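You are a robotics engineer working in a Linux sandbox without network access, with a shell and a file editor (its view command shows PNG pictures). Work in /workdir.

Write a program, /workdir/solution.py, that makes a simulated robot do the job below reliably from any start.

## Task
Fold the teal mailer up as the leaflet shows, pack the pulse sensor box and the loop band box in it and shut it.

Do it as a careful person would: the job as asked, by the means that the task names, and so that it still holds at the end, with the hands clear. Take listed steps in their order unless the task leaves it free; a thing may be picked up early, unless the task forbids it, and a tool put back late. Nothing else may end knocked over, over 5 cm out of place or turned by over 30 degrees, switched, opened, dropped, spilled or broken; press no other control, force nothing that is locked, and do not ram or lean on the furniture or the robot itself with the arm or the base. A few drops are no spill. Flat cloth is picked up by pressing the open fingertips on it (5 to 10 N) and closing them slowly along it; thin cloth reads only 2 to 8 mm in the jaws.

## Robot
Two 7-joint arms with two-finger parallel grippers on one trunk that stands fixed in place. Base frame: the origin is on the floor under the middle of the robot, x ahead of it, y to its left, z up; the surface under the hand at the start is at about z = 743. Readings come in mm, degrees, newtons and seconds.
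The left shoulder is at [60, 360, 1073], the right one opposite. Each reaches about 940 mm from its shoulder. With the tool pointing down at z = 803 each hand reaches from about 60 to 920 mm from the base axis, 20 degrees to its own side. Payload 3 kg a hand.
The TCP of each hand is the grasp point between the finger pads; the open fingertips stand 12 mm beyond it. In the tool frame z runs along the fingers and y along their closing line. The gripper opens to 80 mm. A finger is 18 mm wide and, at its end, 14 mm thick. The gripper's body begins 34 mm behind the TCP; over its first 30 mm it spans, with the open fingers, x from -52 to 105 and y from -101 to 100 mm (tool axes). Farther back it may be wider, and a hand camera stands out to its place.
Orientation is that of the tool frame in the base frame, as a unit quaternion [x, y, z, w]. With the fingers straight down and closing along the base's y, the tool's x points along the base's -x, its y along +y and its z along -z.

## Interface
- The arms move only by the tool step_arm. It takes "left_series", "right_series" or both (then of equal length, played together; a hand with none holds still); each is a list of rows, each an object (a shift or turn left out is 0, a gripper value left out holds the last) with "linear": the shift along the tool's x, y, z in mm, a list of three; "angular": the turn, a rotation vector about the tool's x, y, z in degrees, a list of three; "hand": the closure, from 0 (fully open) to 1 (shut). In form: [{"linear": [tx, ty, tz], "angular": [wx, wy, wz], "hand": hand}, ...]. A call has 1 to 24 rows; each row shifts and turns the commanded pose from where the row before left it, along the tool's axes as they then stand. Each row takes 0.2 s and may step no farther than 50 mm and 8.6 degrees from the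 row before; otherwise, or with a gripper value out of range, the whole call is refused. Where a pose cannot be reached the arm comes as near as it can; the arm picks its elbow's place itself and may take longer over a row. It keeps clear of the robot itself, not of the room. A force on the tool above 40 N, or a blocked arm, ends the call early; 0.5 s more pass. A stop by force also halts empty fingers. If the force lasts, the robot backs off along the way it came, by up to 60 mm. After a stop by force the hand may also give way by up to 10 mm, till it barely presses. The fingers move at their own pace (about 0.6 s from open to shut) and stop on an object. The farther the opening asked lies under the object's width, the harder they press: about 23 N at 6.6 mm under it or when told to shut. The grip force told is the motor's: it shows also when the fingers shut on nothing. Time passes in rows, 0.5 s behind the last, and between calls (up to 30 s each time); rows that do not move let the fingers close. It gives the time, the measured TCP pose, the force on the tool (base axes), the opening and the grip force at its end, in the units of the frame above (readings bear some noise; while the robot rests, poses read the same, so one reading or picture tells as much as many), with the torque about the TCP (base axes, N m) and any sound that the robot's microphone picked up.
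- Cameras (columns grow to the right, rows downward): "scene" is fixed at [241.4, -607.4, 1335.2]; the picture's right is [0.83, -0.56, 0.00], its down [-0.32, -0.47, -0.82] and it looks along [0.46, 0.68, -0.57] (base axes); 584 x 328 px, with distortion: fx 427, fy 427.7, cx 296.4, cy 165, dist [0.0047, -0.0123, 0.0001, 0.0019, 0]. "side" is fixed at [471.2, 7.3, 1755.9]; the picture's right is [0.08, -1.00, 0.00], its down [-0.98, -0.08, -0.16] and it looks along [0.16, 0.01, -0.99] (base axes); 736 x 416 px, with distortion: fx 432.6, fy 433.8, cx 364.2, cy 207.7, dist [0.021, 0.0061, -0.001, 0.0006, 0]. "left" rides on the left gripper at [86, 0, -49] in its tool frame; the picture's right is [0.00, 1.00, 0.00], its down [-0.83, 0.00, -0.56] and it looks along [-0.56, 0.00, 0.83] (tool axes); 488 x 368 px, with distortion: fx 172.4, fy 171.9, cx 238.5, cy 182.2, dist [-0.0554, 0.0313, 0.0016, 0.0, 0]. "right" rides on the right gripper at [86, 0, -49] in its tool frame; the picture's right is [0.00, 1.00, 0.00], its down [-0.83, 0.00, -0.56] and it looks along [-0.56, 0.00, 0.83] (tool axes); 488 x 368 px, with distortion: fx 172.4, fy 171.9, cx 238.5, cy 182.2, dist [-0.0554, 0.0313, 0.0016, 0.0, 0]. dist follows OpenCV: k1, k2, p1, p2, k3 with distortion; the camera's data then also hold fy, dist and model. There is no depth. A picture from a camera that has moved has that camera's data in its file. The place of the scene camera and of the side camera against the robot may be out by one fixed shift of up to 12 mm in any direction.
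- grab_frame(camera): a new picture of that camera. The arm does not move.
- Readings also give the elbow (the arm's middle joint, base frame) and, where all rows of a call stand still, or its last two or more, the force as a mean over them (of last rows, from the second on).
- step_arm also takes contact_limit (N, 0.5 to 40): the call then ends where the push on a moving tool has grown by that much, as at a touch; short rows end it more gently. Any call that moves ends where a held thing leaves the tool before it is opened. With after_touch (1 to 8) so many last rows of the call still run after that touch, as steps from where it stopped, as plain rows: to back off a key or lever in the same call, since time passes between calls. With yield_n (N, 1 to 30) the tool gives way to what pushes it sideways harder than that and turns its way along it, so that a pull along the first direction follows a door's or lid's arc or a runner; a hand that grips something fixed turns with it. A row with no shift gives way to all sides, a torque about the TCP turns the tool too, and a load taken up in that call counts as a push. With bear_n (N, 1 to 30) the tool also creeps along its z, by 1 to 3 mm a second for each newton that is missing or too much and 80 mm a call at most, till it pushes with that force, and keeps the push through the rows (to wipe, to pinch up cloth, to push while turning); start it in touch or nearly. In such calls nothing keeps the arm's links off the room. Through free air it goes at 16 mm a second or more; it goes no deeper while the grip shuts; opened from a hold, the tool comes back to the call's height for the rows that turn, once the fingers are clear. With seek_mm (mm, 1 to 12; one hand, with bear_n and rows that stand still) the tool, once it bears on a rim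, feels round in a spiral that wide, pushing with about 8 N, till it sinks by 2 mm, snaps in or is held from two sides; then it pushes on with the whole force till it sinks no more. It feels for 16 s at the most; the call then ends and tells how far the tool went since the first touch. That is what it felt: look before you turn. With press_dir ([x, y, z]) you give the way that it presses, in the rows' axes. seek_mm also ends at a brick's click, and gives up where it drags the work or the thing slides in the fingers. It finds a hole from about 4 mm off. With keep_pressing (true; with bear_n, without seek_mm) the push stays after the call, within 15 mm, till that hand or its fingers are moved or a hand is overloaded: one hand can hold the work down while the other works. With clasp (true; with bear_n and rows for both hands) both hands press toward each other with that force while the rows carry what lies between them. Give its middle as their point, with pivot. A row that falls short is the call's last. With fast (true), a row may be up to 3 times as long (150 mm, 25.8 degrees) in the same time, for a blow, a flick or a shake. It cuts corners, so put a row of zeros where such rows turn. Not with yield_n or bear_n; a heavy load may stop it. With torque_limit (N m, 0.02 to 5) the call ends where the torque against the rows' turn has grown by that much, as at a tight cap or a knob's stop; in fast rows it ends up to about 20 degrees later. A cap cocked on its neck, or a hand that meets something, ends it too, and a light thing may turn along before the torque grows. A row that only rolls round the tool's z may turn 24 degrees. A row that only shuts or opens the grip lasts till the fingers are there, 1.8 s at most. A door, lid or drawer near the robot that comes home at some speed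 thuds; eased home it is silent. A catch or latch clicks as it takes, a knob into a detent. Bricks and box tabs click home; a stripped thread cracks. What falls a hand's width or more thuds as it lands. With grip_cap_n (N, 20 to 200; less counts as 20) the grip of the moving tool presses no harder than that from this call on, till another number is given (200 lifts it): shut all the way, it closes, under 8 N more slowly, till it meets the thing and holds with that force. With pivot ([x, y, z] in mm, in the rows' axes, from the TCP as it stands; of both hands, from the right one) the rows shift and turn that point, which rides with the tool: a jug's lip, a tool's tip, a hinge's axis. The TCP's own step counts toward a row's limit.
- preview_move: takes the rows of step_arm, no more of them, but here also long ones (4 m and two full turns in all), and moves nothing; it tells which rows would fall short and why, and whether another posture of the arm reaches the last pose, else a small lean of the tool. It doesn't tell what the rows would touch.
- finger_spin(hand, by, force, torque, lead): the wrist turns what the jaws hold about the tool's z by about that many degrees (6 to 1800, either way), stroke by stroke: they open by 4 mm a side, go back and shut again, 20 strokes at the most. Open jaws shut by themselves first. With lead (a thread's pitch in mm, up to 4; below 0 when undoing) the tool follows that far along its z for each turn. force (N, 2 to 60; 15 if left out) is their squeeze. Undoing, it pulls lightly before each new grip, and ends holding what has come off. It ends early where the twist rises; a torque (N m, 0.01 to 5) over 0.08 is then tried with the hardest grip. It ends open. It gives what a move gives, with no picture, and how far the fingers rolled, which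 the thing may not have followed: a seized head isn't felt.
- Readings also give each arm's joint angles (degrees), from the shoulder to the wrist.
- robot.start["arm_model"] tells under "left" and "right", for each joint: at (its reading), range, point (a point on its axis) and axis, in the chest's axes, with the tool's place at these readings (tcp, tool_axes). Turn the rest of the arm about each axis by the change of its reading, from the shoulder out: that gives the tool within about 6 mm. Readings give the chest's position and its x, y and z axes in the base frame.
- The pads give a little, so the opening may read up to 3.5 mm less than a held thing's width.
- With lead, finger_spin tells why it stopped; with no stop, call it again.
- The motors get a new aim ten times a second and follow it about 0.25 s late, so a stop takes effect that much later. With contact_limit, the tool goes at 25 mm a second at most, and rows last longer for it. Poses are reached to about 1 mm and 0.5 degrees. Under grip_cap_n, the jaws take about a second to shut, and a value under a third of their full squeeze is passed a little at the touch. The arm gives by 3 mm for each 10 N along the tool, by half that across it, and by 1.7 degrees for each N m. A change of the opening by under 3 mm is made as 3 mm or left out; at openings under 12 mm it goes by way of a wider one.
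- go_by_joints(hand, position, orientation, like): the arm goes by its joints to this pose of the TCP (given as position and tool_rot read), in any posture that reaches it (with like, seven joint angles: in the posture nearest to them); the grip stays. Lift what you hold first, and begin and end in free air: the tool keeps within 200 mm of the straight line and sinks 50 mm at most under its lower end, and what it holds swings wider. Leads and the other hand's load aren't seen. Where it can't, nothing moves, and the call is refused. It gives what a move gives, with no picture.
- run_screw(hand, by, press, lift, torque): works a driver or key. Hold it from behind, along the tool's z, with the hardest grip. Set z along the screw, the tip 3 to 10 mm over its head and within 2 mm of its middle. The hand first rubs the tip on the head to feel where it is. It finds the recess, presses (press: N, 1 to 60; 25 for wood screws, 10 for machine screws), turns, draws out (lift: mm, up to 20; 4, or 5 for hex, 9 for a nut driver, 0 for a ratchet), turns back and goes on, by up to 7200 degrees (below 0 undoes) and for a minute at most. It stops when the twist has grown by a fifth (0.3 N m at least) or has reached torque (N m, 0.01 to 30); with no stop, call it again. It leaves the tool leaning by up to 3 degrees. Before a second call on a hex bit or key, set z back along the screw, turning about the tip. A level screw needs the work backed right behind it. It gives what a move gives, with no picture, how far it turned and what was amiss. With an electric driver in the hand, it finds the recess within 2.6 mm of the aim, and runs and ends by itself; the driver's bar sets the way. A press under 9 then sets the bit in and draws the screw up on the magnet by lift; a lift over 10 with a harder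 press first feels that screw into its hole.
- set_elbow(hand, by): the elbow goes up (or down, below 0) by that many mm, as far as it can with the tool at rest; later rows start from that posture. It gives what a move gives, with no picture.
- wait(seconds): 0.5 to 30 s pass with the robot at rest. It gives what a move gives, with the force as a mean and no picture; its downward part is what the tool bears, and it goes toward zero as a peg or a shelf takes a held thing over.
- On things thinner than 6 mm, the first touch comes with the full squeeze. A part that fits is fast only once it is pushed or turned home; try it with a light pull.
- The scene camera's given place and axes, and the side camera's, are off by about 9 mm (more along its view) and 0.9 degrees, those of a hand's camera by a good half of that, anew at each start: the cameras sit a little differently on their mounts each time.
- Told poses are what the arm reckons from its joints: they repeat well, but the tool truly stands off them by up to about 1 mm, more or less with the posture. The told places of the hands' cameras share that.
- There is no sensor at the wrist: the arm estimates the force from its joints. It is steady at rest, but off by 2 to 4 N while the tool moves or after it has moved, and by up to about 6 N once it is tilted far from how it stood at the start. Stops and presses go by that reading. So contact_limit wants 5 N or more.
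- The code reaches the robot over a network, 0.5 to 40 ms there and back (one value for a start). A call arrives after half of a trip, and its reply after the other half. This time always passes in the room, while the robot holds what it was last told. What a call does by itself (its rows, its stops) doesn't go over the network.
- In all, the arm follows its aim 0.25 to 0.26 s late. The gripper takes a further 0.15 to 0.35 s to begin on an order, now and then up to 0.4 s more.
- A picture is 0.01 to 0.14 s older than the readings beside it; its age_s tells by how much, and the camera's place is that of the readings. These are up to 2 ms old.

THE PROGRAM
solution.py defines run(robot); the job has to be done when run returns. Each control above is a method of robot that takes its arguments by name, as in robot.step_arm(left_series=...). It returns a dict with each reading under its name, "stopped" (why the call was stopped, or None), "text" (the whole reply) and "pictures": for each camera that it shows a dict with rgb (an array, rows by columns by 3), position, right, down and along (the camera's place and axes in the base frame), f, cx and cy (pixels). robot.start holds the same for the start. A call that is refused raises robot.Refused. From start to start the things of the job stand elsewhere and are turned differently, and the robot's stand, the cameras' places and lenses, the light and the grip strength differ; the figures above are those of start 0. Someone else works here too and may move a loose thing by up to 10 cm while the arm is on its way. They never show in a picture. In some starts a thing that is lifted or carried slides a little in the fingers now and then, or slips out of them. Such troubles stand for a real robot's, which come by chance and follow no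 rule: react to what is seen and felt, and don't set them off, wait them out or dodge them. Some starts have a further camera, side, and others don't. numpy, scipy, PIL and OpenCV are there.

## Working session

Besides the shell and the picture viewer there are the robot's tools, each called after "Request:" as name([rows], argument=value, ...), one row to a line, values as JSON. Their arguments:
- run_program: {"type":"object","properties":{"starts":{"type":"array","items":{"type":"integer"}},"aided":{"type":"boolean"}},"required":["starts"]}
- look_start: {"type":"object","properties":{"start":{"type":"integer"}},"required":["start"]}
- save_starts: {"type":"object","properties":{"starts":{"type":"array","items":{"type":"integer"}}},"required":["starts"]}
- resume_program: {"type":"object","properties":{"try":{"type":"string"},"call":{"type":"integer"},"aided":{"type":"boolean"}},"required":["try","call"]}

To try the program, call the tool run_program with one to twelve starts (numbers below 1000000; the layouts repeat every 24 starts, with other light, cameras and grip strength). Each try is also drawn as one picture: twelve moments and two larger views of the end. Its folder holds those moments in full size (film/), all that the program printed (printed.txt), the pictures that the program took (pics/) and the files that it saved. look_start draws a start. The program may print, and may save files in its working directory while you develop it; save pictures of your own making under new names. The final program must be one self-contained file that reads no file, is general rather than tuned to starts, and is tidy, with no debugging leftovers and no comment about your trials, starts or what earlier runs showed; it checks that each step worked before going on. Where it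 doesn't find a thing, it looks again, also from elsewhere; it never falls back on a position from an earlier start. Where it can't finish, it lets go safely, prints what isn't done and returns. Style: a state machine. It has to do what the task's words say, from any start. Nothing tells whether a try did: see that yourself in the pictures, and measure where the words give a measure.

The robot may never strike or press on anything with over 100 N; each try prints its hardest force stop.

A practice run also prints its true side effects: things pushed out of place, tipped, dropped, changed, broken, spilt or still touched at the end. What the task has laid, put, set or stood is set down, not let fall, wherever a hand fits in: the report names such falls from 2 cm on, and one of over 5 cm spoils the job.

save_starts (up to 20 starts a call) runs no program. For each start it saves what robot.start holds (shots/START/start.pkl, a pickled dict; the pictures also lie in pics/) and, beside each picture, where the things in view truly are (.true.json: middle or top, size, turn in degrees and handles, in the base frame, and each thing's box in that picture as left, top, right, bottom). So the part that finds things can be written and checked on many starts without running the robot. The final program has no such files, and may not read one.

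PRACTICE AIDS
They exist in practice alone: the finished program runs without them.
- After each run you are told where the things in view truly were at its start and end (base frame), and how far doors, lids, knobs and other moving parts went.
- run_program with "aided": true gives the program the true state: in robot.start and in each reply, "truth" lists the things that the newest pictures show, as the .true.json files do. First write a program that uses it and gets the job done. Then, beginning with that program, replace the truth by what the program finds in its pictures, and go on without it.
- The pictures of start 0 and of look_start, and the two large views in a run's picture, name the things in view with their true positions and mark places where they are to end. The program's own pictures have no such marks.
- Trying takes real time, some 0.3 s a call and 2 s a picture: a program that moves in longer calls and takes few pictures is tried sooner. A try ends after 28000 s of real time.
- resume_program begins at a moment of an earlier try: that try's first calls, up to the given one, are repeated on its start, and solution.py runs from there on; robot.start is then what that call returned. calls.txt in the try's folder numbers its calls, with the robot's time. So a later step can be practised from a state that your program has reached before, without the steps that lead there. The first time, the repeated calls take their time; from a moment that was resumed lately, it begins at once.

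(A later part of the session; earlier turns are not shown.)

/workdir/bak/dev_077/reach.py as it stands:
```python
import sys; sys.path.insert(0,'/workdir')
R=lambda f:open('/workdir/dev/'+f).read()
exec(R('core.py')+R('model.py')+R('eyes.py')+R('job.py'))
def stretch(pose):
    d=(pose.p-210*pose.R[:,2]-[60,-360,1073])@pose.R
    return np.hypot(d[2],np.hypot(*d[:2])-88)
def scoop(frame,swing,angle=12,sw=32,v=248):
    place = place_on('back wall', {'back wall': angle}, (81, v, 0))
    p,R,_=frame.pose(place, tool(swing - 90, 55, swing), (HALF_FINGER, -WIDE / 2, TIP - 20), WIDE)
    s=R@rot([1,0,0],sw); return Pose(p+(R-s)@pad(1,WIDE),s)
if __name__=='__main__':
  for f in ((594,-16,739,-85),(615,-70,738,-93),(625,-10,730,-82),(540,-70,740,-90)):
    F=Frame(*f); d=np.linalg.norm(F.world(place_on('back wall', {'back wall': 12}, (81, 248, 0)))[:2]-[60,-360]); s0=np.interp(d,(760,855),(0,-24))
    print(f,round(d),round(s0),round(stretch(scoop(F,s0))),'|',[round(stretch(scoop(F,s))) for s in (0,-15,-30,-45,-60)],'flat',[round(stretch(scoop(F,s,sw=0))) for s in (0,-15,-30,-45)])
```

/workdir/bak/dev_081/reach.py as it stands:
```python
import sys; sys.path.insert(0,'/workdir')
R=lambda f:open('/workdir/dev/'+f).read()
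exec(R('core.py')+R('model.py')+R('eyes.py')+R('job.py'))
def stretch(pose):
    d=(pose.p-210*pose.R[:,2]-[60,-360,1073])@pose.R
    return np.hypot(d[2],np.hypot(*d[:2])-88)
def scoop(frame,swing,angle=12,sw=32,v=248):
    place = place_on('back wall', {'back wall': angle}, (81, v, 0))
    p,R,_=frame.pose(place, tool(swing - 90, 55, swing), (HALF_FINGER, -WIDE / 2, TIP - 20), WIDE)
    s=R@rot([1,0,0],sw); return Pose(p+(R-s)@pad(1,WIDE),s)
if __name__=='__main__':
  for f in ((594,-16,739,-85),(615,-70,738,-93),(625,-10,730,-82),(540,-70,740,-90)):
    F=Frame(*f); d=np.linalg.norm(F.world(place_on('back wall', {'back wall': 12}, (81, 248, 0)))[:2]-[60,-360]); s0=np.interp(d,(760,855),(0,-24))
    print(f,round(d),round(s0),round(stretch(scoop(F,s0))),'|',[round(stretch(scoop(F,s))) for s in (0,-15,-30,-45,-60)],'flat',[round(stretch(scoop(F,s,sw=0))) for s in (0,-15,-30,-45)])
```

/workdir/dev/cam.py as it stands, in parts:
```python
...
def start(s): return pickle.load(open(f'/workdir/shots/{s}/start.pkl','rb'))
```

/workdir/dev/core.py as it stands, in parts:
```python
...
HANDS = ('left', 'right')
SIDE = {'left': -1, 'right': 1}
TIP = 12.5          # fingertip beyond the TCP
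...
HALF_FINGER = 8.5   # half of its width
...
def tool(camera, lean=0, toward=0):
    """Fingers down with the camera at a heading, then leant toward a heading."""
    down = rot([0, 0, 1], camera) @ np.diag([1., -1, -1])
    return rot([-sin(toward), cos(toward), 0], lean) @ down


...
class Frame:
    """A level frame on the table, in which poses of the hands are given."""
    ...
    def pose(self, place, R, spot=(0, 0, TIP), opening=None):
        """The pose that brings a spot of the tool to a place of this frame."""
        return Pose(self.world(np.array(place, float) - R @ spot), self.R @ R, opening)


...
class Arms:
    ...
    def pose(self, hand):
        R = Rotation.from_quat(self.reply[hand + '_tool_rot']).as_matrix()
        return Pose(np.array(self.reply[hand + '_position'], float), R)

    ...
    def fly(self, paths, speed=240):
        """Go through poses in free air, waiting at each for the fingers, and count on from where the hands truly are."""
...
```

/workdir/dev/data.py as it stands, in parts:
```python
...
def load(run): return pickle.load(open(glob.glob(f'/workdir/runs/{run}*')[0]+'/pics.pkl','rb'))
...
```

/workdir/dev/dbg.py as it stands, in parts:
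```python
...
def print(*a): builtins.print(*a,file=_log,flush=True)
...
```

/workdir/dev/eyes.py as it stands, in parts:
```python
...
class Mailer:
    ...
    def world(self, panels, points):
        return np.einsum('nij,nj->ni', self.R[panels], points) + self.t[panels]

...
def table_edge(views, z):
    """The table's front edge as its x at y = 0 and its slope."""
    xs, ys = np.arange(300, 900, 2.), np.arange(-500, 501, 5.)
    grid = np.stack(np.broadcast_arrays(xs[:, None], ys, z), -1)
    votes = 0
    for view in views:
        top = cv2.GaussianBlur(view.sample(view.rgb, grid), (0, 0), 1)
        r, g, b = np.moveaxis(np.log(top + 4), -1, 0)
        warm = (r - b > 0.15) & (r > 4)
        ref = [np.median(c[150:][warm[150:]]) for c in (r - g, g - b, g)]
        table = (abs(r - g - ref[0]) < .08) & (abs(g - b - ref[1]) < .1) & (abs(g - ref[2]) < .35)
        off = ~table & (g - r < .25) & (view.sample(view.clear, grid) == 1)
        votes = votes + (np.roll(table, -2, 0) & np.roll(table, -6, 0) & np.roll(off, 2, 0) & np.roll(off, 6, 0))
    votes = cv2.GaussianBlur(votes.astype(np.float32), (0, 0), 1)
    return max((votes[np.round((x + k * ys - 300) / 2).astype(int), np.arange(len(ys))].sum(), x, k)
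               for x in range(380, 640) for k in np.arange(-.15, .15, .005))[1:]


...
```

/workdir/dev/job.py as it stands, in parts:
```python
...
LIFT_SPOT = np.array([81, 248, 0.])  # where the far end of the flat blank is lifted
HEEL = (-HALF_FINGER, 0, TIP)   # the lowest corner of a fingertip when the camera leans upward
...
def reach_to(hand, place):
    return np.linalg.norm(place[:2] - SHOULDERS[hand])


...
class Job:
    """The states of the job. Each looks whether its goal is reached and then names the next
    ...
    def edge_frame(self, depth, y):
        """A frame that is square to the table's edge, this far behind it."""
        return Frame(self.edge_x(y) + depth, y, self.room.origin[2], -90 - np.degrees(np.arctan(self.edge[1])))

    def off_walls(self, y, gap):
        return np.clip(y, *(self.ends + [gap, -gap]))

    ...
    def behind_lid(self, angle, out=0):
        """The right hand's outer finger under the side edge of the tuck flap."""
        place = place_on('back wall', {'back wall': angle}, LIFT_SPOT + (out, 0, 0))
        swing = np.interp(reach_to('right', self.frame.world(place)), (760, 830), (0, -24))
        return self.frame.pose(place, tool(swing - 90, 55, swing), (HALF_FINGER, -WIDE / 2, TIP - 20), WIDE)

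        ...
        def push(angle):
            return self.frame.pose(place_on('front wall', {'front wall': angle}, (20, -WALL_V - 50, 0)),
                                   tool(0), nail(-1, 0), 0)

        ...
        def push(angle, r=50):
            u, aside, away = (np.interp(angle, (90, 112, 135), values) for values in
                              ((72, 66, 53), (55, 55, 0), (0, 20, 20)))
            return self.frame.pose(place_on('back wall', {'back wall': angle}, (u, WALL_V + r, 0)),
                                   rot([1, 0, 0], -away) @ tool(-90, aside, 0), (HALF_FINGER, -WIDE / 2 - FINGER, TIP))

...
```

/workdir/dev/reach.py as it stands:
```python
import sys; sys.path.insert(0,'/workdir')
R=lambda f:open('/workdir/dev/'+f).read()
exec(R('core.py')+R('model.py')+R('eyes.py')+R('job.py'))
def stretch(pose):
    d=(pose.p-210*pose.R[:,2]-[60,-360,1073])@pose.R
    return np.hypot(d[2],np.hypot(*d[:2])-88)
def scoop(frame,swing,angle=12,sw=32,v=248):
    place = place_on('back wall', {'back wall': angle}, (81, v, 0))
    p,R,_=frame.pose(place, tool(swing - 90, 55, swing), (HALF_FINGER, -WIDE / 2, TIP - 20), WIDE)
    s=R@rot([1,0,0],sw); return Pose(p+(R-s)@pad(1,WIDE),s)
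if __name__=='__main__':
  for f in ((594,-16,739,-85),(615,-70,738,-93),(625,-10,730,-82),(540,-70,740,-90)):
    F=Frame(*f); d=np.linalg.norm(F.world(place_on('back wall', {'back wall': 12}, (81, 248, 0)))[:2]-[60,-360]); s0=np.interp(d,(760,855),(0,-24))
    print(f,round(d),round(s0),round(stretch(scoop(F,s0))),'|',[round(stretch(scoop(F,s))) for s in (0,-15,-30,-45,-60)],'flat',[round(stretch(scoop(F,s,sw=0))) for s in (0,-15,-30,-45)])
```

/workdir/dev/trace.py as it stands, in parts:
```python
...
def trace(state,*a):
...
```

```bash
cd /workdir && dev/rep job.py <<'E'
        """The place for the work, with room for the wrists at both sides. On a far table it lies
        nearer to the edge and turned to the right, so that the right hand reaches the tuck flap."""
        y = self.off_walls(y, 540)
        far = np.interp(reach_to('right', self.edge_frame(85, y).world(LIFT_SPOT)), (795, 845), (0, 1))
        frame = self.edge_frame(85 - 20 * far, y)
        return Frame(*frame.origin, frame.yaw - 8 * far)
=====
        """The place for the work, with room for the wrists at both sides. On a far table it lies nearer
        to the edge, and turned to the right for as long as the right hand has to reach the flat tuck flap."""
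        y = self.off_walls(y, 540)
        reach = reach_to('right', self.edge_frame(85, y).world(LIFT_SPOT))
        depth, turn = (np.interp(reach, (795, 845, 905), values) for values in ((85, 65, 30), (0, 8, 11)))
        if self.angles['back wall'] > 20:
            depth, turn = max(depth, 64), 0
        frame = self.edge_frame(depth, y)
        return Frame(*frame.origin, frame.yaw - turn)
#####
        def poses(frames, w):
            return {hand: [self.room.pose([*frame.world(spot)[:2], w], tool(side * 115, 20, -side * 65), HEEL, 10)
                           for frame in frames] for (hand, side), spot in zip(SIDE.items(), spots)}
        self.fly(
=====
        def posture(hand, spot):
            if max(reach_to(hand, frame.world(spot)) for frame in (self.frame, *route)) > 760:
                return tool(180, 20, 180), TOE
            return tool(SIDE[hand] * 115, 20, -SIDE[hand] * 65), HEEL

        def poses(frames, w):
            return {hand: [self.room.pose([*frame.world(spot)[:2], w], *posture(hand, spot), 10) for frame in frames]
                    for hand, spot in zip(HANDS, spots)}

        self.fly(
#####
SET_TIME = 25 
=====
TOE = (HALF_FINGER, 0, TIP)     # the same when it leans downward
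SET_TIME = 25 
#####
[push(135), self.frame.pose([0, 150, 70], tool(-90))]}
=====
[push(135), self.frame.pose([35, 150, 70], tool(-90, 15, 0))]}
#####
self.frame.pose([270, 150, 110], tool(-90))})
=====
self.frame.pose([270, 150, 110], tool(-90, 15, 0))})
E
sed -i 's/for x in range(380, 640) for k/for x in range(380, 680) for k/' dev/eyes.py
python3 dev/far.py; python3 dev/far.py 580 -0.08 735; dev/mk 089_start214 arrange
```

```text
work [651. -70. 750.] -106 depth 31
arrange r (702, 872, -115, 814) fly(poses([frame], 50))
arrange r (708, 872, -115, 773) fly(poses([frame], 9), speed=100)
arrange r (710, 872, -115, 766) go(poses([frame], 0), speed=8)
arrange r (705, 868, -121, 764) go(poses(route, 0), speed=40)
raise_back r (697, 881, -205, 840) fly({'left': [seesaw(60), seesaw(8)], 'right': [scoop(30, 32), scoop(1
crease_back r (723, 932, -152, 850) fly({'right': [behind_lid(start + 20, 110), behind_lid(start, 40), beh
crease_back r (714, 925, -151, 864) go({'right': [behind_lid(a) for a in between(start, 85, 7)]
crease_back r (700, 719, -73, 797) go({'right': push(135)}, speed=50)
crease_back r (699, 717, -73, 795) go({'right': [push(142), push(149)]}, speed=12)
crease_back r (694, 711, -72, 787) go({'right': [push(155), push(161)]}, speed=1.3)
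crease_back r (700, 830, -122, 832) go({'right': [push(135), frame.pose([35, 150, 70], tool(-90, 15, 0))]}
bend_ears l (718, 813, 62, 789) fly(each([poke(end, 175, 102), poke(end, 129, 102)], worker))
bend_ears l (712, 806, 63, 789) go(each(arc, worker), speed=35)
done 33
work [622. -70. 735.] -96 depth 36
raise_back r (706, 873, -161, 825) fly({'left': [seesaw(60), seesaw(8)], 'right': [scoop(30, 32), scoop(1
raise_back r (700, 873, -160, 822) go({'right': [scoop(12, swing) for swing in between(32, 0, 4)]}, turn=
crease_back r (726, 908, -107, 835) fly({'right': [behind_lid(start + 20, 110), behind_lid(start, 40), beh
crease_back r (717, 901, -108, 849) go({'right': [behind_lid(a) for a in between(start, 85, 7)]
done 33
resume 089_start214 call 61
```

```bash
cd /workdir && sed -i 's/depth, turn = max(depth, 64), 0/depth, turn = max(depth, 50), 0/' dev/job.py && LIM=703 python3 dev/far.py; LIM=703 python3 dev/far.py 580 -0.08 735;  LIM=700 python3 dev/far.py 545 -0.08 735; dev/mk 089_start214 arrange
```

```text
work [651. -70. 750.] -106 depth 31
arrange r (708, 872, -115, 773) fly(poses([frame], 9), speed=100)
arrange r (710, 872, -115, 766) go(poses([frame], 0), speed=8)
arrange r (705, 868, -121, 764) go(poses(route, 0), speed=40)
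crease_back r (709, 918, -152, 850) fly({'right': [behind_lid(start + 20, 110), behind_lid(start, 40), beh
bend_ears l (705, 799, 62, 789) fly(each([poke(end, 175, 102), poke(end, 129, 102)], worker))
done 33
work [622. -70. 735.] -96 depth 36
raise_back r (706, 873, -161, 825) fly({'left': [seesaw(60), seesaw(8)], 'right': [scoop(30, 32), scoop(1
crease_back r (712, 894, -107, 835) fly({'right': [behind_lid(start + 20, 110), behind_lid(start, 40), beh
crease_back r (704, 887, -108, 849) go({'right': [behind_lid(a) for a in between(start, 85, 7)]
done 33
work [607. -70. 735.] -94 depth 56
done 33
resume 089_start214 call 61
```

Request:
resume_program(try="089_start214", call=61, aided=true)

```text
start 214: the program ran to its end; ended at 381 s after 142 calls; force stops 0; side effects: none; picture: runs/090_start214/film.png
truly, at the start (base frame, mm): teal mailer middle [773.0, 54.0, 751.0], turned -61.0 degrees; pulse sensor box middle [821.0, 321.0, 759.0], turned 117.0 degrees; teal mailer inside top [776.0, 56.0, 753.0], turned -61.0 degrees; loop band box middle [739.0, -363.0, 758.0], turned 117.0 degrees; teal mailer left inner wall middle [677.0, 225.0, 751.0], turned to 0.0 degrees (shut 90.0, open 0.0); teal mailer left front ear middle [640.0, 116.0, 751.0], turned to -0.0 degrees (shut 90.0, open 0.0); teal mailer left wall top middle [693.0, 196.0, 751.0], turned to 0.0 degrees (shut 90.0, open 0.0); teal mailer left outer wall middle [710.0, 166.0, 751.0], turned to -0.0 degrees (shut 90.0, open 0.0); teal mailer left back ear middle [789.0, 200.0, 751.0], turned to 0.0 degrees (shut 90.0, open 0.0); teal mailer front wall middle [697.0, 11.0, 751.0], turned to 0.0 degrees (shut 90.0, open 0.0); teal mailer right front ear middle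 [757.0, -93.0, 751.0], turned to -0.0 degrees (shut 90.0, open 0.0); teal mailer back wall middle [849.0, 97.0, 751.0], turned to -0.0 degrees (shut 90.0, open 0.0); teal mailer left lid wing middle [870.0, 234.0, 751.0], turned to 0.0 degrees (shut 90.0, open 0.0); teal mailer right inner wall middle [869.0, -117.0, 751.0], turned to 0.0 degrees (shut 90.0, open 0.0); teal mailer right wall top middle [853.0, -88.0, 751.0], turned to 0.0 degrees (shut 90.0, open 0.0); teal mailer right outer wall middle [836.0, -58.0, 751.0], turned to -0.0 degrees (shut 90.0, open 0.0)
truly, at the end (base frame, mm): teal mailer middle [677.0, -69.0, 751.0], turned -94.0 degrees; pulse sensor box middle [778.0, 451.0, 759.0], turned 117.0 degrees; teal mailer inside top [681.0, -70.0, 753.0], turned -94.0 degrees; loop band box middle [691.0, -456.0, 758.0], turned 116.0 degrees; teal mailer right lid wing middle [830.0, -190.0, 803.0], turned to 0.0 degrees (shut 90.0, open 0.0); teal mailer left inner wall middle [692.0, 126.0, 751.0], turned to 0.1 degrees (shut 90.0, open 0.0); teal mailer tuck flap middle [910.0, -86.0, 840.0], turned to 0.9 degrees (shut 90.0, open 0.0); teal mailer left wall top middle [689.0, 93.0, 751.0], turned to -0.1 degrees (shut 90.0, open 0.0); teal mailer left front ear middle [623.0, 54.0, 781.0], turned to -15.2 degrees (shut 90.0, open 0.0); teal mailer right back ear middle [751.0, -195.0, 764.0], turned to 0.0 degrees (shut 90.0, open 0.0); teal mailer lid middle [837.0, -81.0, 803.0], turned to 0.2 degrees (shut 90.0, open 0.0); teal mailer left outer wall middle [687.0, 59.0, 751.0], turned to 0.0 degrees (shut 90.0, open 0.0); teal mailer left back ear middle [768.0, 44.0, 765.0], turned to 0.5 degrees (shut 90.0, open 0.0); teal mailer left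 lid wing middle [846.0, 28.0, 803.0], turned to 0.0 degrees (shut 90.0, open 0.0); teal mailer back wall middle [761.0, -76.0, 765.0], turned to 26.4 degrees (shut 90.0, open 0.0); teal mailer right wall top middle [665.0, -232.0, 751.0], turned to -0.1 degrees (shut 90.0, open 0.0)
truly, parts that move: teal mailer left inner wall turns from 90 (shut) to 0 (open) degrees: 0 at the start, 0 to 0.3 on the way, 0.1 at the end; teal mailer left front ear turns from 90 (shut) to 0 (open) degrees: -0 at the start, -31.9 to -0 on the way, -15.2 at the end; teal mailer left wall top turns from 90 (shut) to 0 (open) degrees: 0 at the start, -0.2 to 0.1 on the way, -0.1 at the end; teal mailer left outer wall turns from 90 (shut) to 0 (open) degrees: -0 at the start, -1 to 2.4 on the way, 0 at the end; teal mailer left back ear turns from 90 (shut) to 0 (open) degrees: 0 at the start, 0 to 0.5 on the way, 0.5 at the end; teal mailer front wall turns from 90 (shut) to 0 (open) degrees: 0 at the start, -0.5 to 149.2 on the way, 89.1 at the end; teal mailer right front ear turns from 90 (shut) to 0 (open) degrees: -0 at the start, -31.9 to -0 on the way, -15.2 at the end; teal mailer back wall turns from 90 (shut) to 0 (open) degrees: -0 at the start, -1.8 to 71.2 on the way, 26.4 at the end
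```

```bash
cd /workdir && dev/sumlog
```

```text
# 090_start214 arrangex4 raise_frontx1 arrangex2 raise_backx1 crease_backx4 | agree>=0.78 err [0.1 0.5] max [0.6 1.  0.4]
     ! 160 right hand out of reach, approached as far as the arm can: row 10 (row 10: the arm is stretched; short by 31.0 mm and 0.0 degrees)
   160 =TROUBLE | F89 B27 lf-15 rf-15?
     in crease_back:self.fly({'right': [self.behind_lid(start + 20, 110), self.b [14. 48.  1. 95. 57. 45. 55.] [-5. 89. 42. 28. 13. 44.  9.]
   Trouble with standing the back wall up: a move ended early: out of reach
     ! 173 right hand out of reach, approached as far as the arm can: row 10 (row 10: the arm is stretched; short by 30.0 mm and 0.0 degrees)
   173 =TROUBLE | F89 B26 lf-15 rf-15?
     in crease_back:self.fly({'right': [self.behind_lid(start + 20, 110), self.b [14. 48.  1. 95. 57. 45. 55.] [ 2. 86. 16. 25. 43. 48.  3.]
   Trouble with standing the back wall up: a move ended early: out of reach
     ! 185 right hand out of reach, approached as far as the arm can: row 10 (row 10: the arm is stretched; short by 21.0 mm and 0.0 degrees)
```

```bash
cd /workdir && grep -v "out of reach\|TROUBLE\|  in " runs/090_start214/log.txt | cut -c1-140 | sed -n '10,22p;28,40p'; python3 - <<'E'
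import pickle,numpy as np,sys
sys.path.insert(0,'/workdir/dev')
from reach import *
M=pickle.load(open('/workdir/shots/0/start.pkl','rb'))['arm_model']['right']
P=np.array(M['point']); print(np.round(P)); print(M['tcp'],M['at'])
m=pickle.load(open('/workdir/runs/090_start214/mem_crease_back.pkl','rb'))['job']
class J: frame=Frame(*m['frame'])
s=m['angles']['back wall']-7
for a,o in ((s+20,110),(s,40),(s,0)):
    p=Job.behind_lid(J,a,o); print(round(a),p.p.round(),round(stretch(p)))
print([t[3:] for t in pickle.load(open('/workdir/runs/090_start214/trace.pkl','rb')) if t[0] in(159,160) and t[2]=='right'])
E
```

```text
82 == arrange t=113 | moved -3,18,-1 y5 t0 | 
87 see 0.81 at [670.  -71.9 749.8] -101.0 err -0.3 0.9 y0.0  :
90 pressed llag 0.4,1.0,3.4 rlag 0.2,0.5,2.8 | 
  ~ 91 teal mailer [670. -72. 751.] -> [656. -71. 751.] hand 188 last seen 91
92 == arrange t=129 llag -0.6,0.8,0.5 | moved -0,5,-1 y1 t0 | 
97 see 0.82 at [656.3 -70.7 749.8] -105.0 err -0.4 0.2 y0.0  :
97 == raise_back t=135 | 
100 tilted | moved 0,-4,10 y1 t20 | 
105 held llag 0.1,0.8,3.3 | moved 0,-3,-1 y-0 t0 | B7 L6
107 up rlag 0.2,0.2,-1.8 | moved 0,-3,-1 y-0 t0 | B71 L11
109 == raise_back t=167 llag 0.3,-0.0,-1.8 | moved 0,-4,-1 y-0 t0 | B28
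115 see 0.81 at [652.6 -70.2 749.8] -105.3 err 0.1 0.6 y-0.3  : B28 L1
115 == raise_front t=174 | B29
125 == raise_back t=190 | B27
125 == raise_front t=190 | B27
133 turned llag -0.4,1.7,5.0 rlag 0.8,0.6,1.1 rgrip 13.8/4N | moved -1,7,-1 y2 t0 | F95 lf-4
135 == raise_front t=217 llag -0.9,-0.6,-1.1 rlag 0.5,1.3,-1.0 | moved -1,6,-1 y2 t0 | F46 B27
140 see 0.78 at [673.3 -69.8 749.8] -95.1 err -0.2 0.3 y-0.1  : F47
140 == crease_front t=225 | F46 B27
149 held llag -0.2,1.8,6.5 rlag -0.9,0.5,6.9 | moved -0,4,-1 y1 t0 | F149 lf-32 rf-32
151 == crease_front t=279 llag 0.6,-0.3,-1.2 rlag 0.2,-0.3,0.7 | moved -1,4,0 y1 t0 | F89 B27 lf-15 rf-15
156 see 0.85 at [677.3 -69.6 749.8] -94.2 err 0.6 0.3 y-0.2  : F88 lf-15 rf-12
156 == crease_back t=287 | F89 B27 lf-15 rf-15
163 == crease_back t=305 llag 0.3,-0.0,-6.5 | F89 B27 lf-15 rf-15?
169 see 0.86 at [677.8 -69.6 749.8] -94.3 err 0.6 0.8 y-0.3  : B27 lb-1 rb-1
176 == crease_back t=330 llag 1.0,-0.1,-8.0 rlag 0.6,-0.9,-1.1 | F89 B26 lf-15 rf-15?
[[  60. -360.    0.]
 [  60. -360.    0.]
 [  12. -377.  312.]
 [  86. -342.  325.]
 [ 420. -188.  188.]
 [ 420. -188.  188.]
 [ 501. -152.   81.]]
[500.8, -151.9, -18.6] [19.37, -9.21, 5.76, 131.67, 0.98, 57.45, 24.34]
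39 [ 887. -252.  900.] 682
19 [ 927. -186.  841.] 718
19 [ 930. -146.  841.] 725
[([-12.1, 19.7, 11.2, 121.7, 24.9, 42.3, 9.2], [242.0, -383.1, 1343.1], [629.8, -333.3, 892.0]), ([-4.7, 88.9, 42.4, 27.5, 13.0, 44.5, 8.8], [380.9, -330.9, 1018.1], [925.5, -177.8, 840.4])]
```

```bash
cd /workdir && ls && ls dev && wc -l dev/*.py solution.py
```

```text
bak
dev
pics
runs
shots
solution.py
start0
view
cam.py
chk.py
core.py
data.py
dbg.py
dry.py
e1.py
e2.py
e3.py
ev.py
ev2.py
evb.py
eyes.py
eyes_v1.py
far.py
geo.py
handv.py
job.py
job_v1.py
job_v2.py
log
m.py
mk
model.py
mont.py
o2.py
ortho.py
ov.py
reach.py
rep
stand.py
sum.py
sumlog
tops.py
tops2.py
tr.py
trace.py
tri.py
up.py
x1.py
x2.py
x3.py
x4.py
x5.py
xlib.py
    12 dev/cam.py
    26 dev/chk.py
   208 dev/core.py
     7 dev/data.py
    90 dev/dbg.py
    58 dev/dry.py
    29 dev/e1.py
    48 dev/e2.py
    15 dev/e3.py
    22 dev/ev.py
    20 dev/ev2.py
    12 dev/evb.py
   297 dev/eyes.py
    43 dev/eyes_v1.py
    48 dev/far.py
    20 dev/geo.py
    17 dev/handv.py
   867 dev/job.py
   477 dev/job_v1.py
   540 dev/job_v2.py
    15 dev/m.py
    70 dev/model.py
    12 dev/mont.py
    13 dev/o2.py
    19 dev/ortho.py
     9 dev/ov.py
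    14 dev/reach.py
    15 dev/stand.py
    11 dev/sum.py
    14 dev/tops.py
    14 dev/tops2.py
    10 dev/tr.py
    10 dev/trace.py
    10 dev/tri.py
     4 dev/up.py
    15 dev/x1.py
    13 dev/x2.py
     9 dev/x3.py
    17 dev/x4.py
    23 dev/x5.py
    66 dev/xlib.py
  1535 solution.py
  4774 total
```

```bash
cd /workdir && diff bak/dev_081/job.py dev/job.py; diff bak/dev_081/eyes.py dev/eyes.py; diff bak/dev_081/core.py dev/core.py; diff bak/dev_081/model.py dev/model.py; ls bak/dev_081
```

```text
5a6
> TOE = (HALF_FINGER, 0, TIP)     # the same when it leans downward
69,70c70,71
<         """The place for the work, with room for the wrists at both sides. On a far table it lies
<         nearer to the edge and turned to the right, so that the right hand reaches the tuck flap."""
---
>         """The place for the work, with room for the wrists at both sides. On a far table it lies nearer
>         to the edge, and turned to the right for as long as the right hand has to reach the flat tuck flap."""
72,74c73,78
<         far = np.interp(reach_to('right', self.edge_frame(85, y).world(LIFT_SPOT)), (795, 845), (0, 1))
<         frame = self.edge_frame(85 - 20 * far, y)
<         return Frame(*frame.origin, frame.yaw - 8 * far)
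---
>         reach = reach_to('right', self.edge_frame(85, y).world(LIFT_SPOT))
>         depth, turn = (np.interp(reach, (795, 845, 905), values) for values in ((85, 65, 30), (0, 8, 11)))
>         if self.angles['back wall'] > 20:
>             depth, turn = max(depth, 50), 0
>         frame = self.edge_frame(depth, y)
>         return Frame(*frame.origin, frame.yaw - turn)
313a318,322
>         def posture(hand, spot):
>             if max(reach_to(hand, frame.world(spot)) for frame in (self.frame, *route)) > 760:
>                 return tool(180, 20, 180), TOE
>             return tool(SIDE[hand] * 115, 20, -SIDE[hand] * 65), HEEL
> 
315,316c324,326
<             return {hand: [self.room.pose([*frame.world(spot)[:2], w], tool(side * 115, 20, -side * 65), HEEL, 10)
<                            for frame in frames] for (hand, side), spot in zip(SIDE.items(), spots)}
---
>             return {hand: [self.room.pose([*frame.world(spot)[:2], w], *posture(hand, spot), 10) for frame in frames]
>                     for hand, spot in zip(HANDS, spots)}
> 
448,449c458,459
<         self.go({'right': [push(135), self.frame.pose([0, 150, 70], tool(-90))]}, speed=80)
<         self.go({'right': self.frame.pose([270, 150, 110], tool(-90))})
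---
>         self.go({'right': [push(135), self.frame.pose([35, 150, 70], tool(-90, 15, 0))]}, speed=80)
>         self.go({'right': self.frame.pose([270, 150, 110], tool(-90, 15, 0))})
235c235
<                for x in range(380, 640) for k in np.arange(-.15, .15, .005))[1:]
---
>                for x in range(380, 680) for k in np.arange(-.15, .15, .005))[1:]
cam.py
chk.py
core.py
data.py
dbg.py
dry.py
e1.py
e2.py
e3.py
ev.py
ev2.py
evb.py
eyes.py
eyes_v1.py
geo.py
handv.py
job.py
job_v1.py
job_v2.py
log
m.py
mk
model.py
mont.py
o2.py
ortho.py
ov.py
reach.py
rep
solution.py
sum.py
sumlog
tops.py
tops2.py
tr.py
trace.py
tri.py
up.py
x1.py
x2.py
x3.py
x4.py
x5.py
xlib.py
```

```bash
cd /workdir && cat dev/core.py dev/model.py
```

```text
"""Fold the teal mailer, pack the two small boxes in it and shut it.

Lengths are in mm and angles in degrees. Most poses are given in the mailer's
frame: the origin lies on the table under the middle of its floor, u points to
its right, v toward its lid and w up.
"""
import re
from collections import Counter, namedtuple
from contextlib import suppress

import cv2
import numpy as np
from scipy.optimize import least_squares
from scipy.spatial.transform import Rotation

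HANDS = ('left', 'right')
SIDE = {'left': -1, 'right': 1}
TIP = 12.5          # fingertip beyond the TCP
FINGER = 13.5       # thickness of a fingertip
HALF_FINGER = 8.5   # half of its width
WIDE = 80.0
EASY_POSTURE = [0, 0, 0, 140, 37, 40, 0]

Pose = namedtuple('Pose', 'p R opening', defaults=[None])


class Trouble(Exception):
    """A step did not go as it should."""


def cos(degrees):
    return np.cos(np.radians(degrees))


def sin(degrees):
    return np.sin(np.radians(degrees))


def wrap(degrees, period=360):
    return (degrees + period / 2) % period - period / 2


def heading(vector):
    return np.degrees(np.arctan2(vector[1], vector[0]))


def rot(axis, degrees):
    return cv2.Rodrigues(np.array(axis, float) * np.radians(degrees))[0]


def tool(camera, lean=0, toward=0):
    """Fingers down with the camera at a heading, then leant toward a heading."""
    down = rot([0, 0, 1], camera) @ np.diag([1., -1, -1])
    return rot([-sin(toward), cos(toward), 0], lean) @ down


def between(first, last, count):
    return np.linspace(first, last, count + 1)[1:]


def step(start, end):
    """The shift and the turn from one pose to another, in the axes of the first."""
    return (end.p - start.p) @ start.R, Rotation.from_matrix(start.R.T @ end.R).as_rotvec(degrees=True)


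def blend(starts, ends, count):
    """So many even rows from one pose of each hand to another."""
    steps = {hand: step(starts[hand], end) for hand, end in ends.items()}
    return [{hand: Pose(starts[hand].p + starts[hand].R @ shift * part, starts[hand].R @ rot(twist, part),
                        ends[hand].opening) for hand, (shift, twist) in steps.items()}
            for part in between(0, 1, max(1, int(np.ceil(count - 1e-6))))]


def lowest(pose, opening):
    """The height of the lowest corner of a hand."""
    corners = [(x * HALF_FINGER, y * (opening / 2 + FINGER), TIP) for x in (-1, 1) for y in (-1, 1)]
    corners += [(x * 21, y * 102, -40) for x in (-1, 1) for y in (-1, 1)] + [(-52, 0, -44), (95, 0, -50)]
    return pose.p[2] + min(corners @ pose.R[2])


class Frame:
    """A level frame on the table, in which poses of the hands are given."""

    def __init__(self, x, y, z, yaw=0):
        self.origin = np.array([x, y, z], float)
        self.yaw = yaw
        self.R = rot([0, 0, 1], yaw)

    def world(self, points):
        return self.origin + np.asarray(points, float) @ self.R.T

    def local(self, points):
        return (np.asarray(points, float) - self.origin) @ self.R

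    def pose(self, place, R, spot=(0, 0, TIP), opening=None):
        """The pose that brings a spot of the tool to a place of this frame."""
        return Pose(self.world(np.array(place, float) - R @ spot), self.R @ R, opening)


def mirrored(frame, pose):
    """The left hand's counterpart of a pose of the right hand."""
    flip = frame.R @ np.diag([-1., 1, 1]) @ frame.R.T
    return Pose(frame.origin + flip @ (pose.p - frame.origin), flip @ pose.R @ np.diag([1., -1, 1]), pose.opening)


class Arms:
    """Moves the hands along waypoints."""

    def __init__(self, robot):
        self.robot = robot
        self.reply = robot.start
        self.table = 755
        self.clicks = 0
        self.aim = {hand: self.pose(hand) for hand in HANDS}

    def pose(self, hand):
        R = Rotation.from_quat(self.reply[hand + '_tool_rot']).as_matrix()
        return Pose(np.array(self.reply[hand + '_position'], float), R)

    def opening(self, hand):
        return self.reply[hand + '_gripper_width']

    def lag(self, hand):
        """How far the hand is held back from where it aims."""
        return self.pose(hand).p - self.aim[hand].p

    def shifted(self, hand, shift=(0, 0, 0), opening=None):
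        return Pose(self.aim[hand].p + shift, self.aim[hand].R, opening)

    def rows(self, paths, speed, turn):
        """The poses of the hands for each row along the paths; near the table they sink slowly."""
        widest = {hand: max(self.opening(hand), *(pose.opening or 0 for pose in path)) for hand, path in paths.items()}
        rows = [self.aim]
        for k in range(max(map(len, paths.values()))):
            goals = {hand: path[min(k, len(path) - 1)] for hand, path in paths.items()}
            seconds = max(max(np.linalg.norm(step(rows[-1][hand], goal), axis=1) / (speed, turn))
                          for hand, goal in goals.items())
            for row in blend(rows[-1], goals, seconds / 0.2):
                heights = [[min(lowest(at[hand], widest[hand]), self.table + 25) for at in (rows[-1], row)] for hand in row]
                rows += blend(rows[-1], row, max(before - after for before, after in heights) / 5)
        return rows[1:]

    def go(self, paths, speed=240, turn=42):
        """Play a pose or a list of poses for each hand named."""
        rows = self.rows({hand: [path] if isinstance(path, Pose) else path
                          for hand, path in paths.items()}, speed, turn)
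        jolts = 0
        while rows:
            series = {hand: [] for hand in rows[0]}
            for row in rows[:24]:
                for hand, pose in row.items():
                    shift, twist = step(self.aim[hand], pose)
                    series[hand].append({'linear': shift.tolist(), 'angular': twist.tolist()})
                    if pose.opening is not None:
                        series[hand][-1]['hand'] = float(np.clip(1 - pose.opening / WIDE, 0, 1))
                self.aim.update(row)
            self.reply = self.robot.step_arm(**{hand + '_series': series[hand] for hand in series})
            self.clicks += str(self.reply.get('heard')).count('click')
            fault = self.reply['stopped'] or ('out of reach' in self.reply['text'] and 'out of reach')
            if not fault:
                rows = rows[24:]
                continue
            wanted, self.aim = self.aim, {hand: self.pose(hand) for hand in HANDS}
            # Card that slides out of the fingers, or jolts a hand that holds still, is no reason to stop.
            stop = re.search(r'row (\d+) \((\w+) hand\)', fault)
            jolts += 'left the tool' not in fault
            if not stop or jolts > 2 or ('left the tool' not in fault and stop[2] in paths):
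                raise Trouble(f'a move ended early: {fault}')
            rows = [{**wanted, **row} for row in rows[min(int(stop[1]), len(rows)) - 1:]]
            rows[:1] = self.rows({hand: [pose] for hand, pose in rows[0].items()}, 15, turn)

    def fly(self, paths, speed=240):
        """Go through poses in free air, waiting at each for the fingers, and count on from where the hands truly are."""
        paths = {hand: [path] if isinstance(path, Pose) else path for hand, path in paths.items()}
        openings = {hand: self.opening(hand) for hand in paths}
        padded = {hand: [] for hand in paths}
        for k in range(max(map(len, paths.values()))):
            goals = {hand: path[min(k, len(path) - 1)] for hand, path in paths.items()}
            wanted = {hand: openings[hand] if goal.opening is None else goal.opening for hand, goal in goals.items()}
            moving = any(abs(wanted[hand] - openings[hand]) > 3 for hand in paths)
            openings = wanted
            for hand, goal in goals.items():
                padded[hand] += [goal] * (5 if moving else 1)
        self.go(padded, speed)
        self.aim.update({hand: self.pose(hand) for hand in paths})

    def unwind(self, hand):
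        """Bring an elbow that has drifted sideways back over its shoulder, with the hand in its place."""
        if abs(self.reply[hand + '_joint angles'][2]) > 20:
            with suppress(self.robot.Refused):
                self.reply = self.robot.go_by_joints(hand=hand, position=self.reply[hand + '_position'],
                                                     orientation=self.reply[hand + '_tool_rot'], like=EASY_POSTURE)
                self.aim[hand] = self.pose(hand)

    def feel_down(self, hand, depth):
        """Lower a hand bit by bit, till it presses lightly on something or has gone this deep."""
        for _ in range(int(depth / 1.5)):
            self.go({hand: self.shifted(hand, [0, 0, -1.5])})
            if self.lag(hand)[2] > 2:
                break

    def grip(self, hand, opening):
        self.go({hand: self.shifted(hand, opening=opening)})

    def wait(self, seconds):
        self.reply = self.robot.wait(seconds=seconds)


CARD = 3.0
WALL_V = 56.4       # creases of the front and back walls
LID_V = 117.8
TUCK_V = 227.4
END_V = 282.0
EAR_U = 95.0
WING_U = 87.0
SIDE_U = 98.2       # creases of a side flap: outer wall, wall top, inner wall
TOP_U = 159.3
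INNER_U = 166.2
END_U = 225.0

BOXES = {'pulse sensor box': (80, 50, 18), 'loop band box': (90, 48, 17)}
BERTHS = {'pulse sensor box': -35, 'loop band box': 35}     # u of their places in the mailer
EARS = (' front ear', ' back ear')

Box = namedtuple('Box', 'frame size misfit')
Panel = namedtuple('Panel', 'parent crease outward outline')


def cut_blank():
    """The flat blank; each panel follows the one that it hangs on."""
    def box(u0, u1, v0, v1):
        return [(u0, v0), (u1, v0), (u1, v1), (u0, v1)]

    def add(name, parent, crease, outward, outline, side=1):
        mirror = np.array([side, 1.])
        panels[name] = Panel(parent, np.append(crease * mirror, CARD / 2),
                             np.append(outward * mirror, 0), outline * mirror)

    panels = {}
    corner = [(81.5, TUCK_V)] + [(61.5 + 20 * cos(a), END_V - 20 + 20 * sin(a)) for a in (0, 30, 60, 90)]
    ear = np.array([(EAR_U, 59.5), (146.5, 59.5), (146.5, 99.5), (121, 114.5), (EAR_U, 114.5)])
    wing = [(WING_U, 119), (102, 125.5), (117, 137), (128.5, 151), (138, 167), (138, 202.5), (WING_U, 220)]
    inner = [(INNER_U, -53), (END_U, -51), (END_U, 51), (INNER_U, 53)]
    add('floor', None, (0, 0), (0, 0), box(-SIDE_U, SIDE_U, -WALL_V, WALL_V))
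    add('front wall', 'floor', (0, -WALL_V), (0, -1), box(-EAR_U, EAR_U, -117.3, -WALL_V))
    add('back wall', 'floor', (0, WALL_V), (0, 1), box(-EAR_U, EAR_U, WALL_V, LID_V))
    add('lid', 'back wall', (0, LID_V), (0, 1), box(-WING_U, WING_U, LID_V, TUCK_V))
    add('tuck flap', 'lid', (0, TUCK_V), (0, 1), corner + [(-u, v) for u, v in corner[::-1]])
    for name, side in SIDE.items():
        add(name + ' front ear', 'front wall', (EAR_U, 0), (1, 0), ear * (1, -1), side)
        add(name + ' back ear', 'back wall', (EAR_U, 0), (1, 0), ear, side)
        add(name + ' lid wing', 'lid', (WING_U, 0), (1, 0), wing, side)
        add(name + ' outer wall', 'floor', (SIDE_U, 0), (1, 0), box(SIDE_U, TOP_U, -WALL_V, WALL_V), side)
        add(name + ' wall top', name + ' outer wall', (TOP_U, 0), (1, 0), box(TOP_U, INNER_U, -53, 53), side)
        add(name + ' inner wall', name + ' wall top', (INNER_U, 0), (1, 0), inner, side)
    return panels


PANELS = cut_blank()
CREASES = list(PANELS)[1:]


def fold(angles):
    """For each panel, the turn and shift that take it from the flat blank to its place."""
    places = {None: (np.eye(3), np.zeros(3))}
    for name, panel in PANELS.items():
        R, t = places[panel.parent]
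        turn = rot([panel.outward[1], -panel.outward[0], 0], angles.get(name, 0))
        places[name] = R @ turn, t + R @ (panel.crease - turn @ panel.crease)
    return places


def place_on(name, angles, point):
    """Where a point of the flat blank lies when the creases have these angles."""
    R, t = fold(angles)[name]
    return R @ point + t
```

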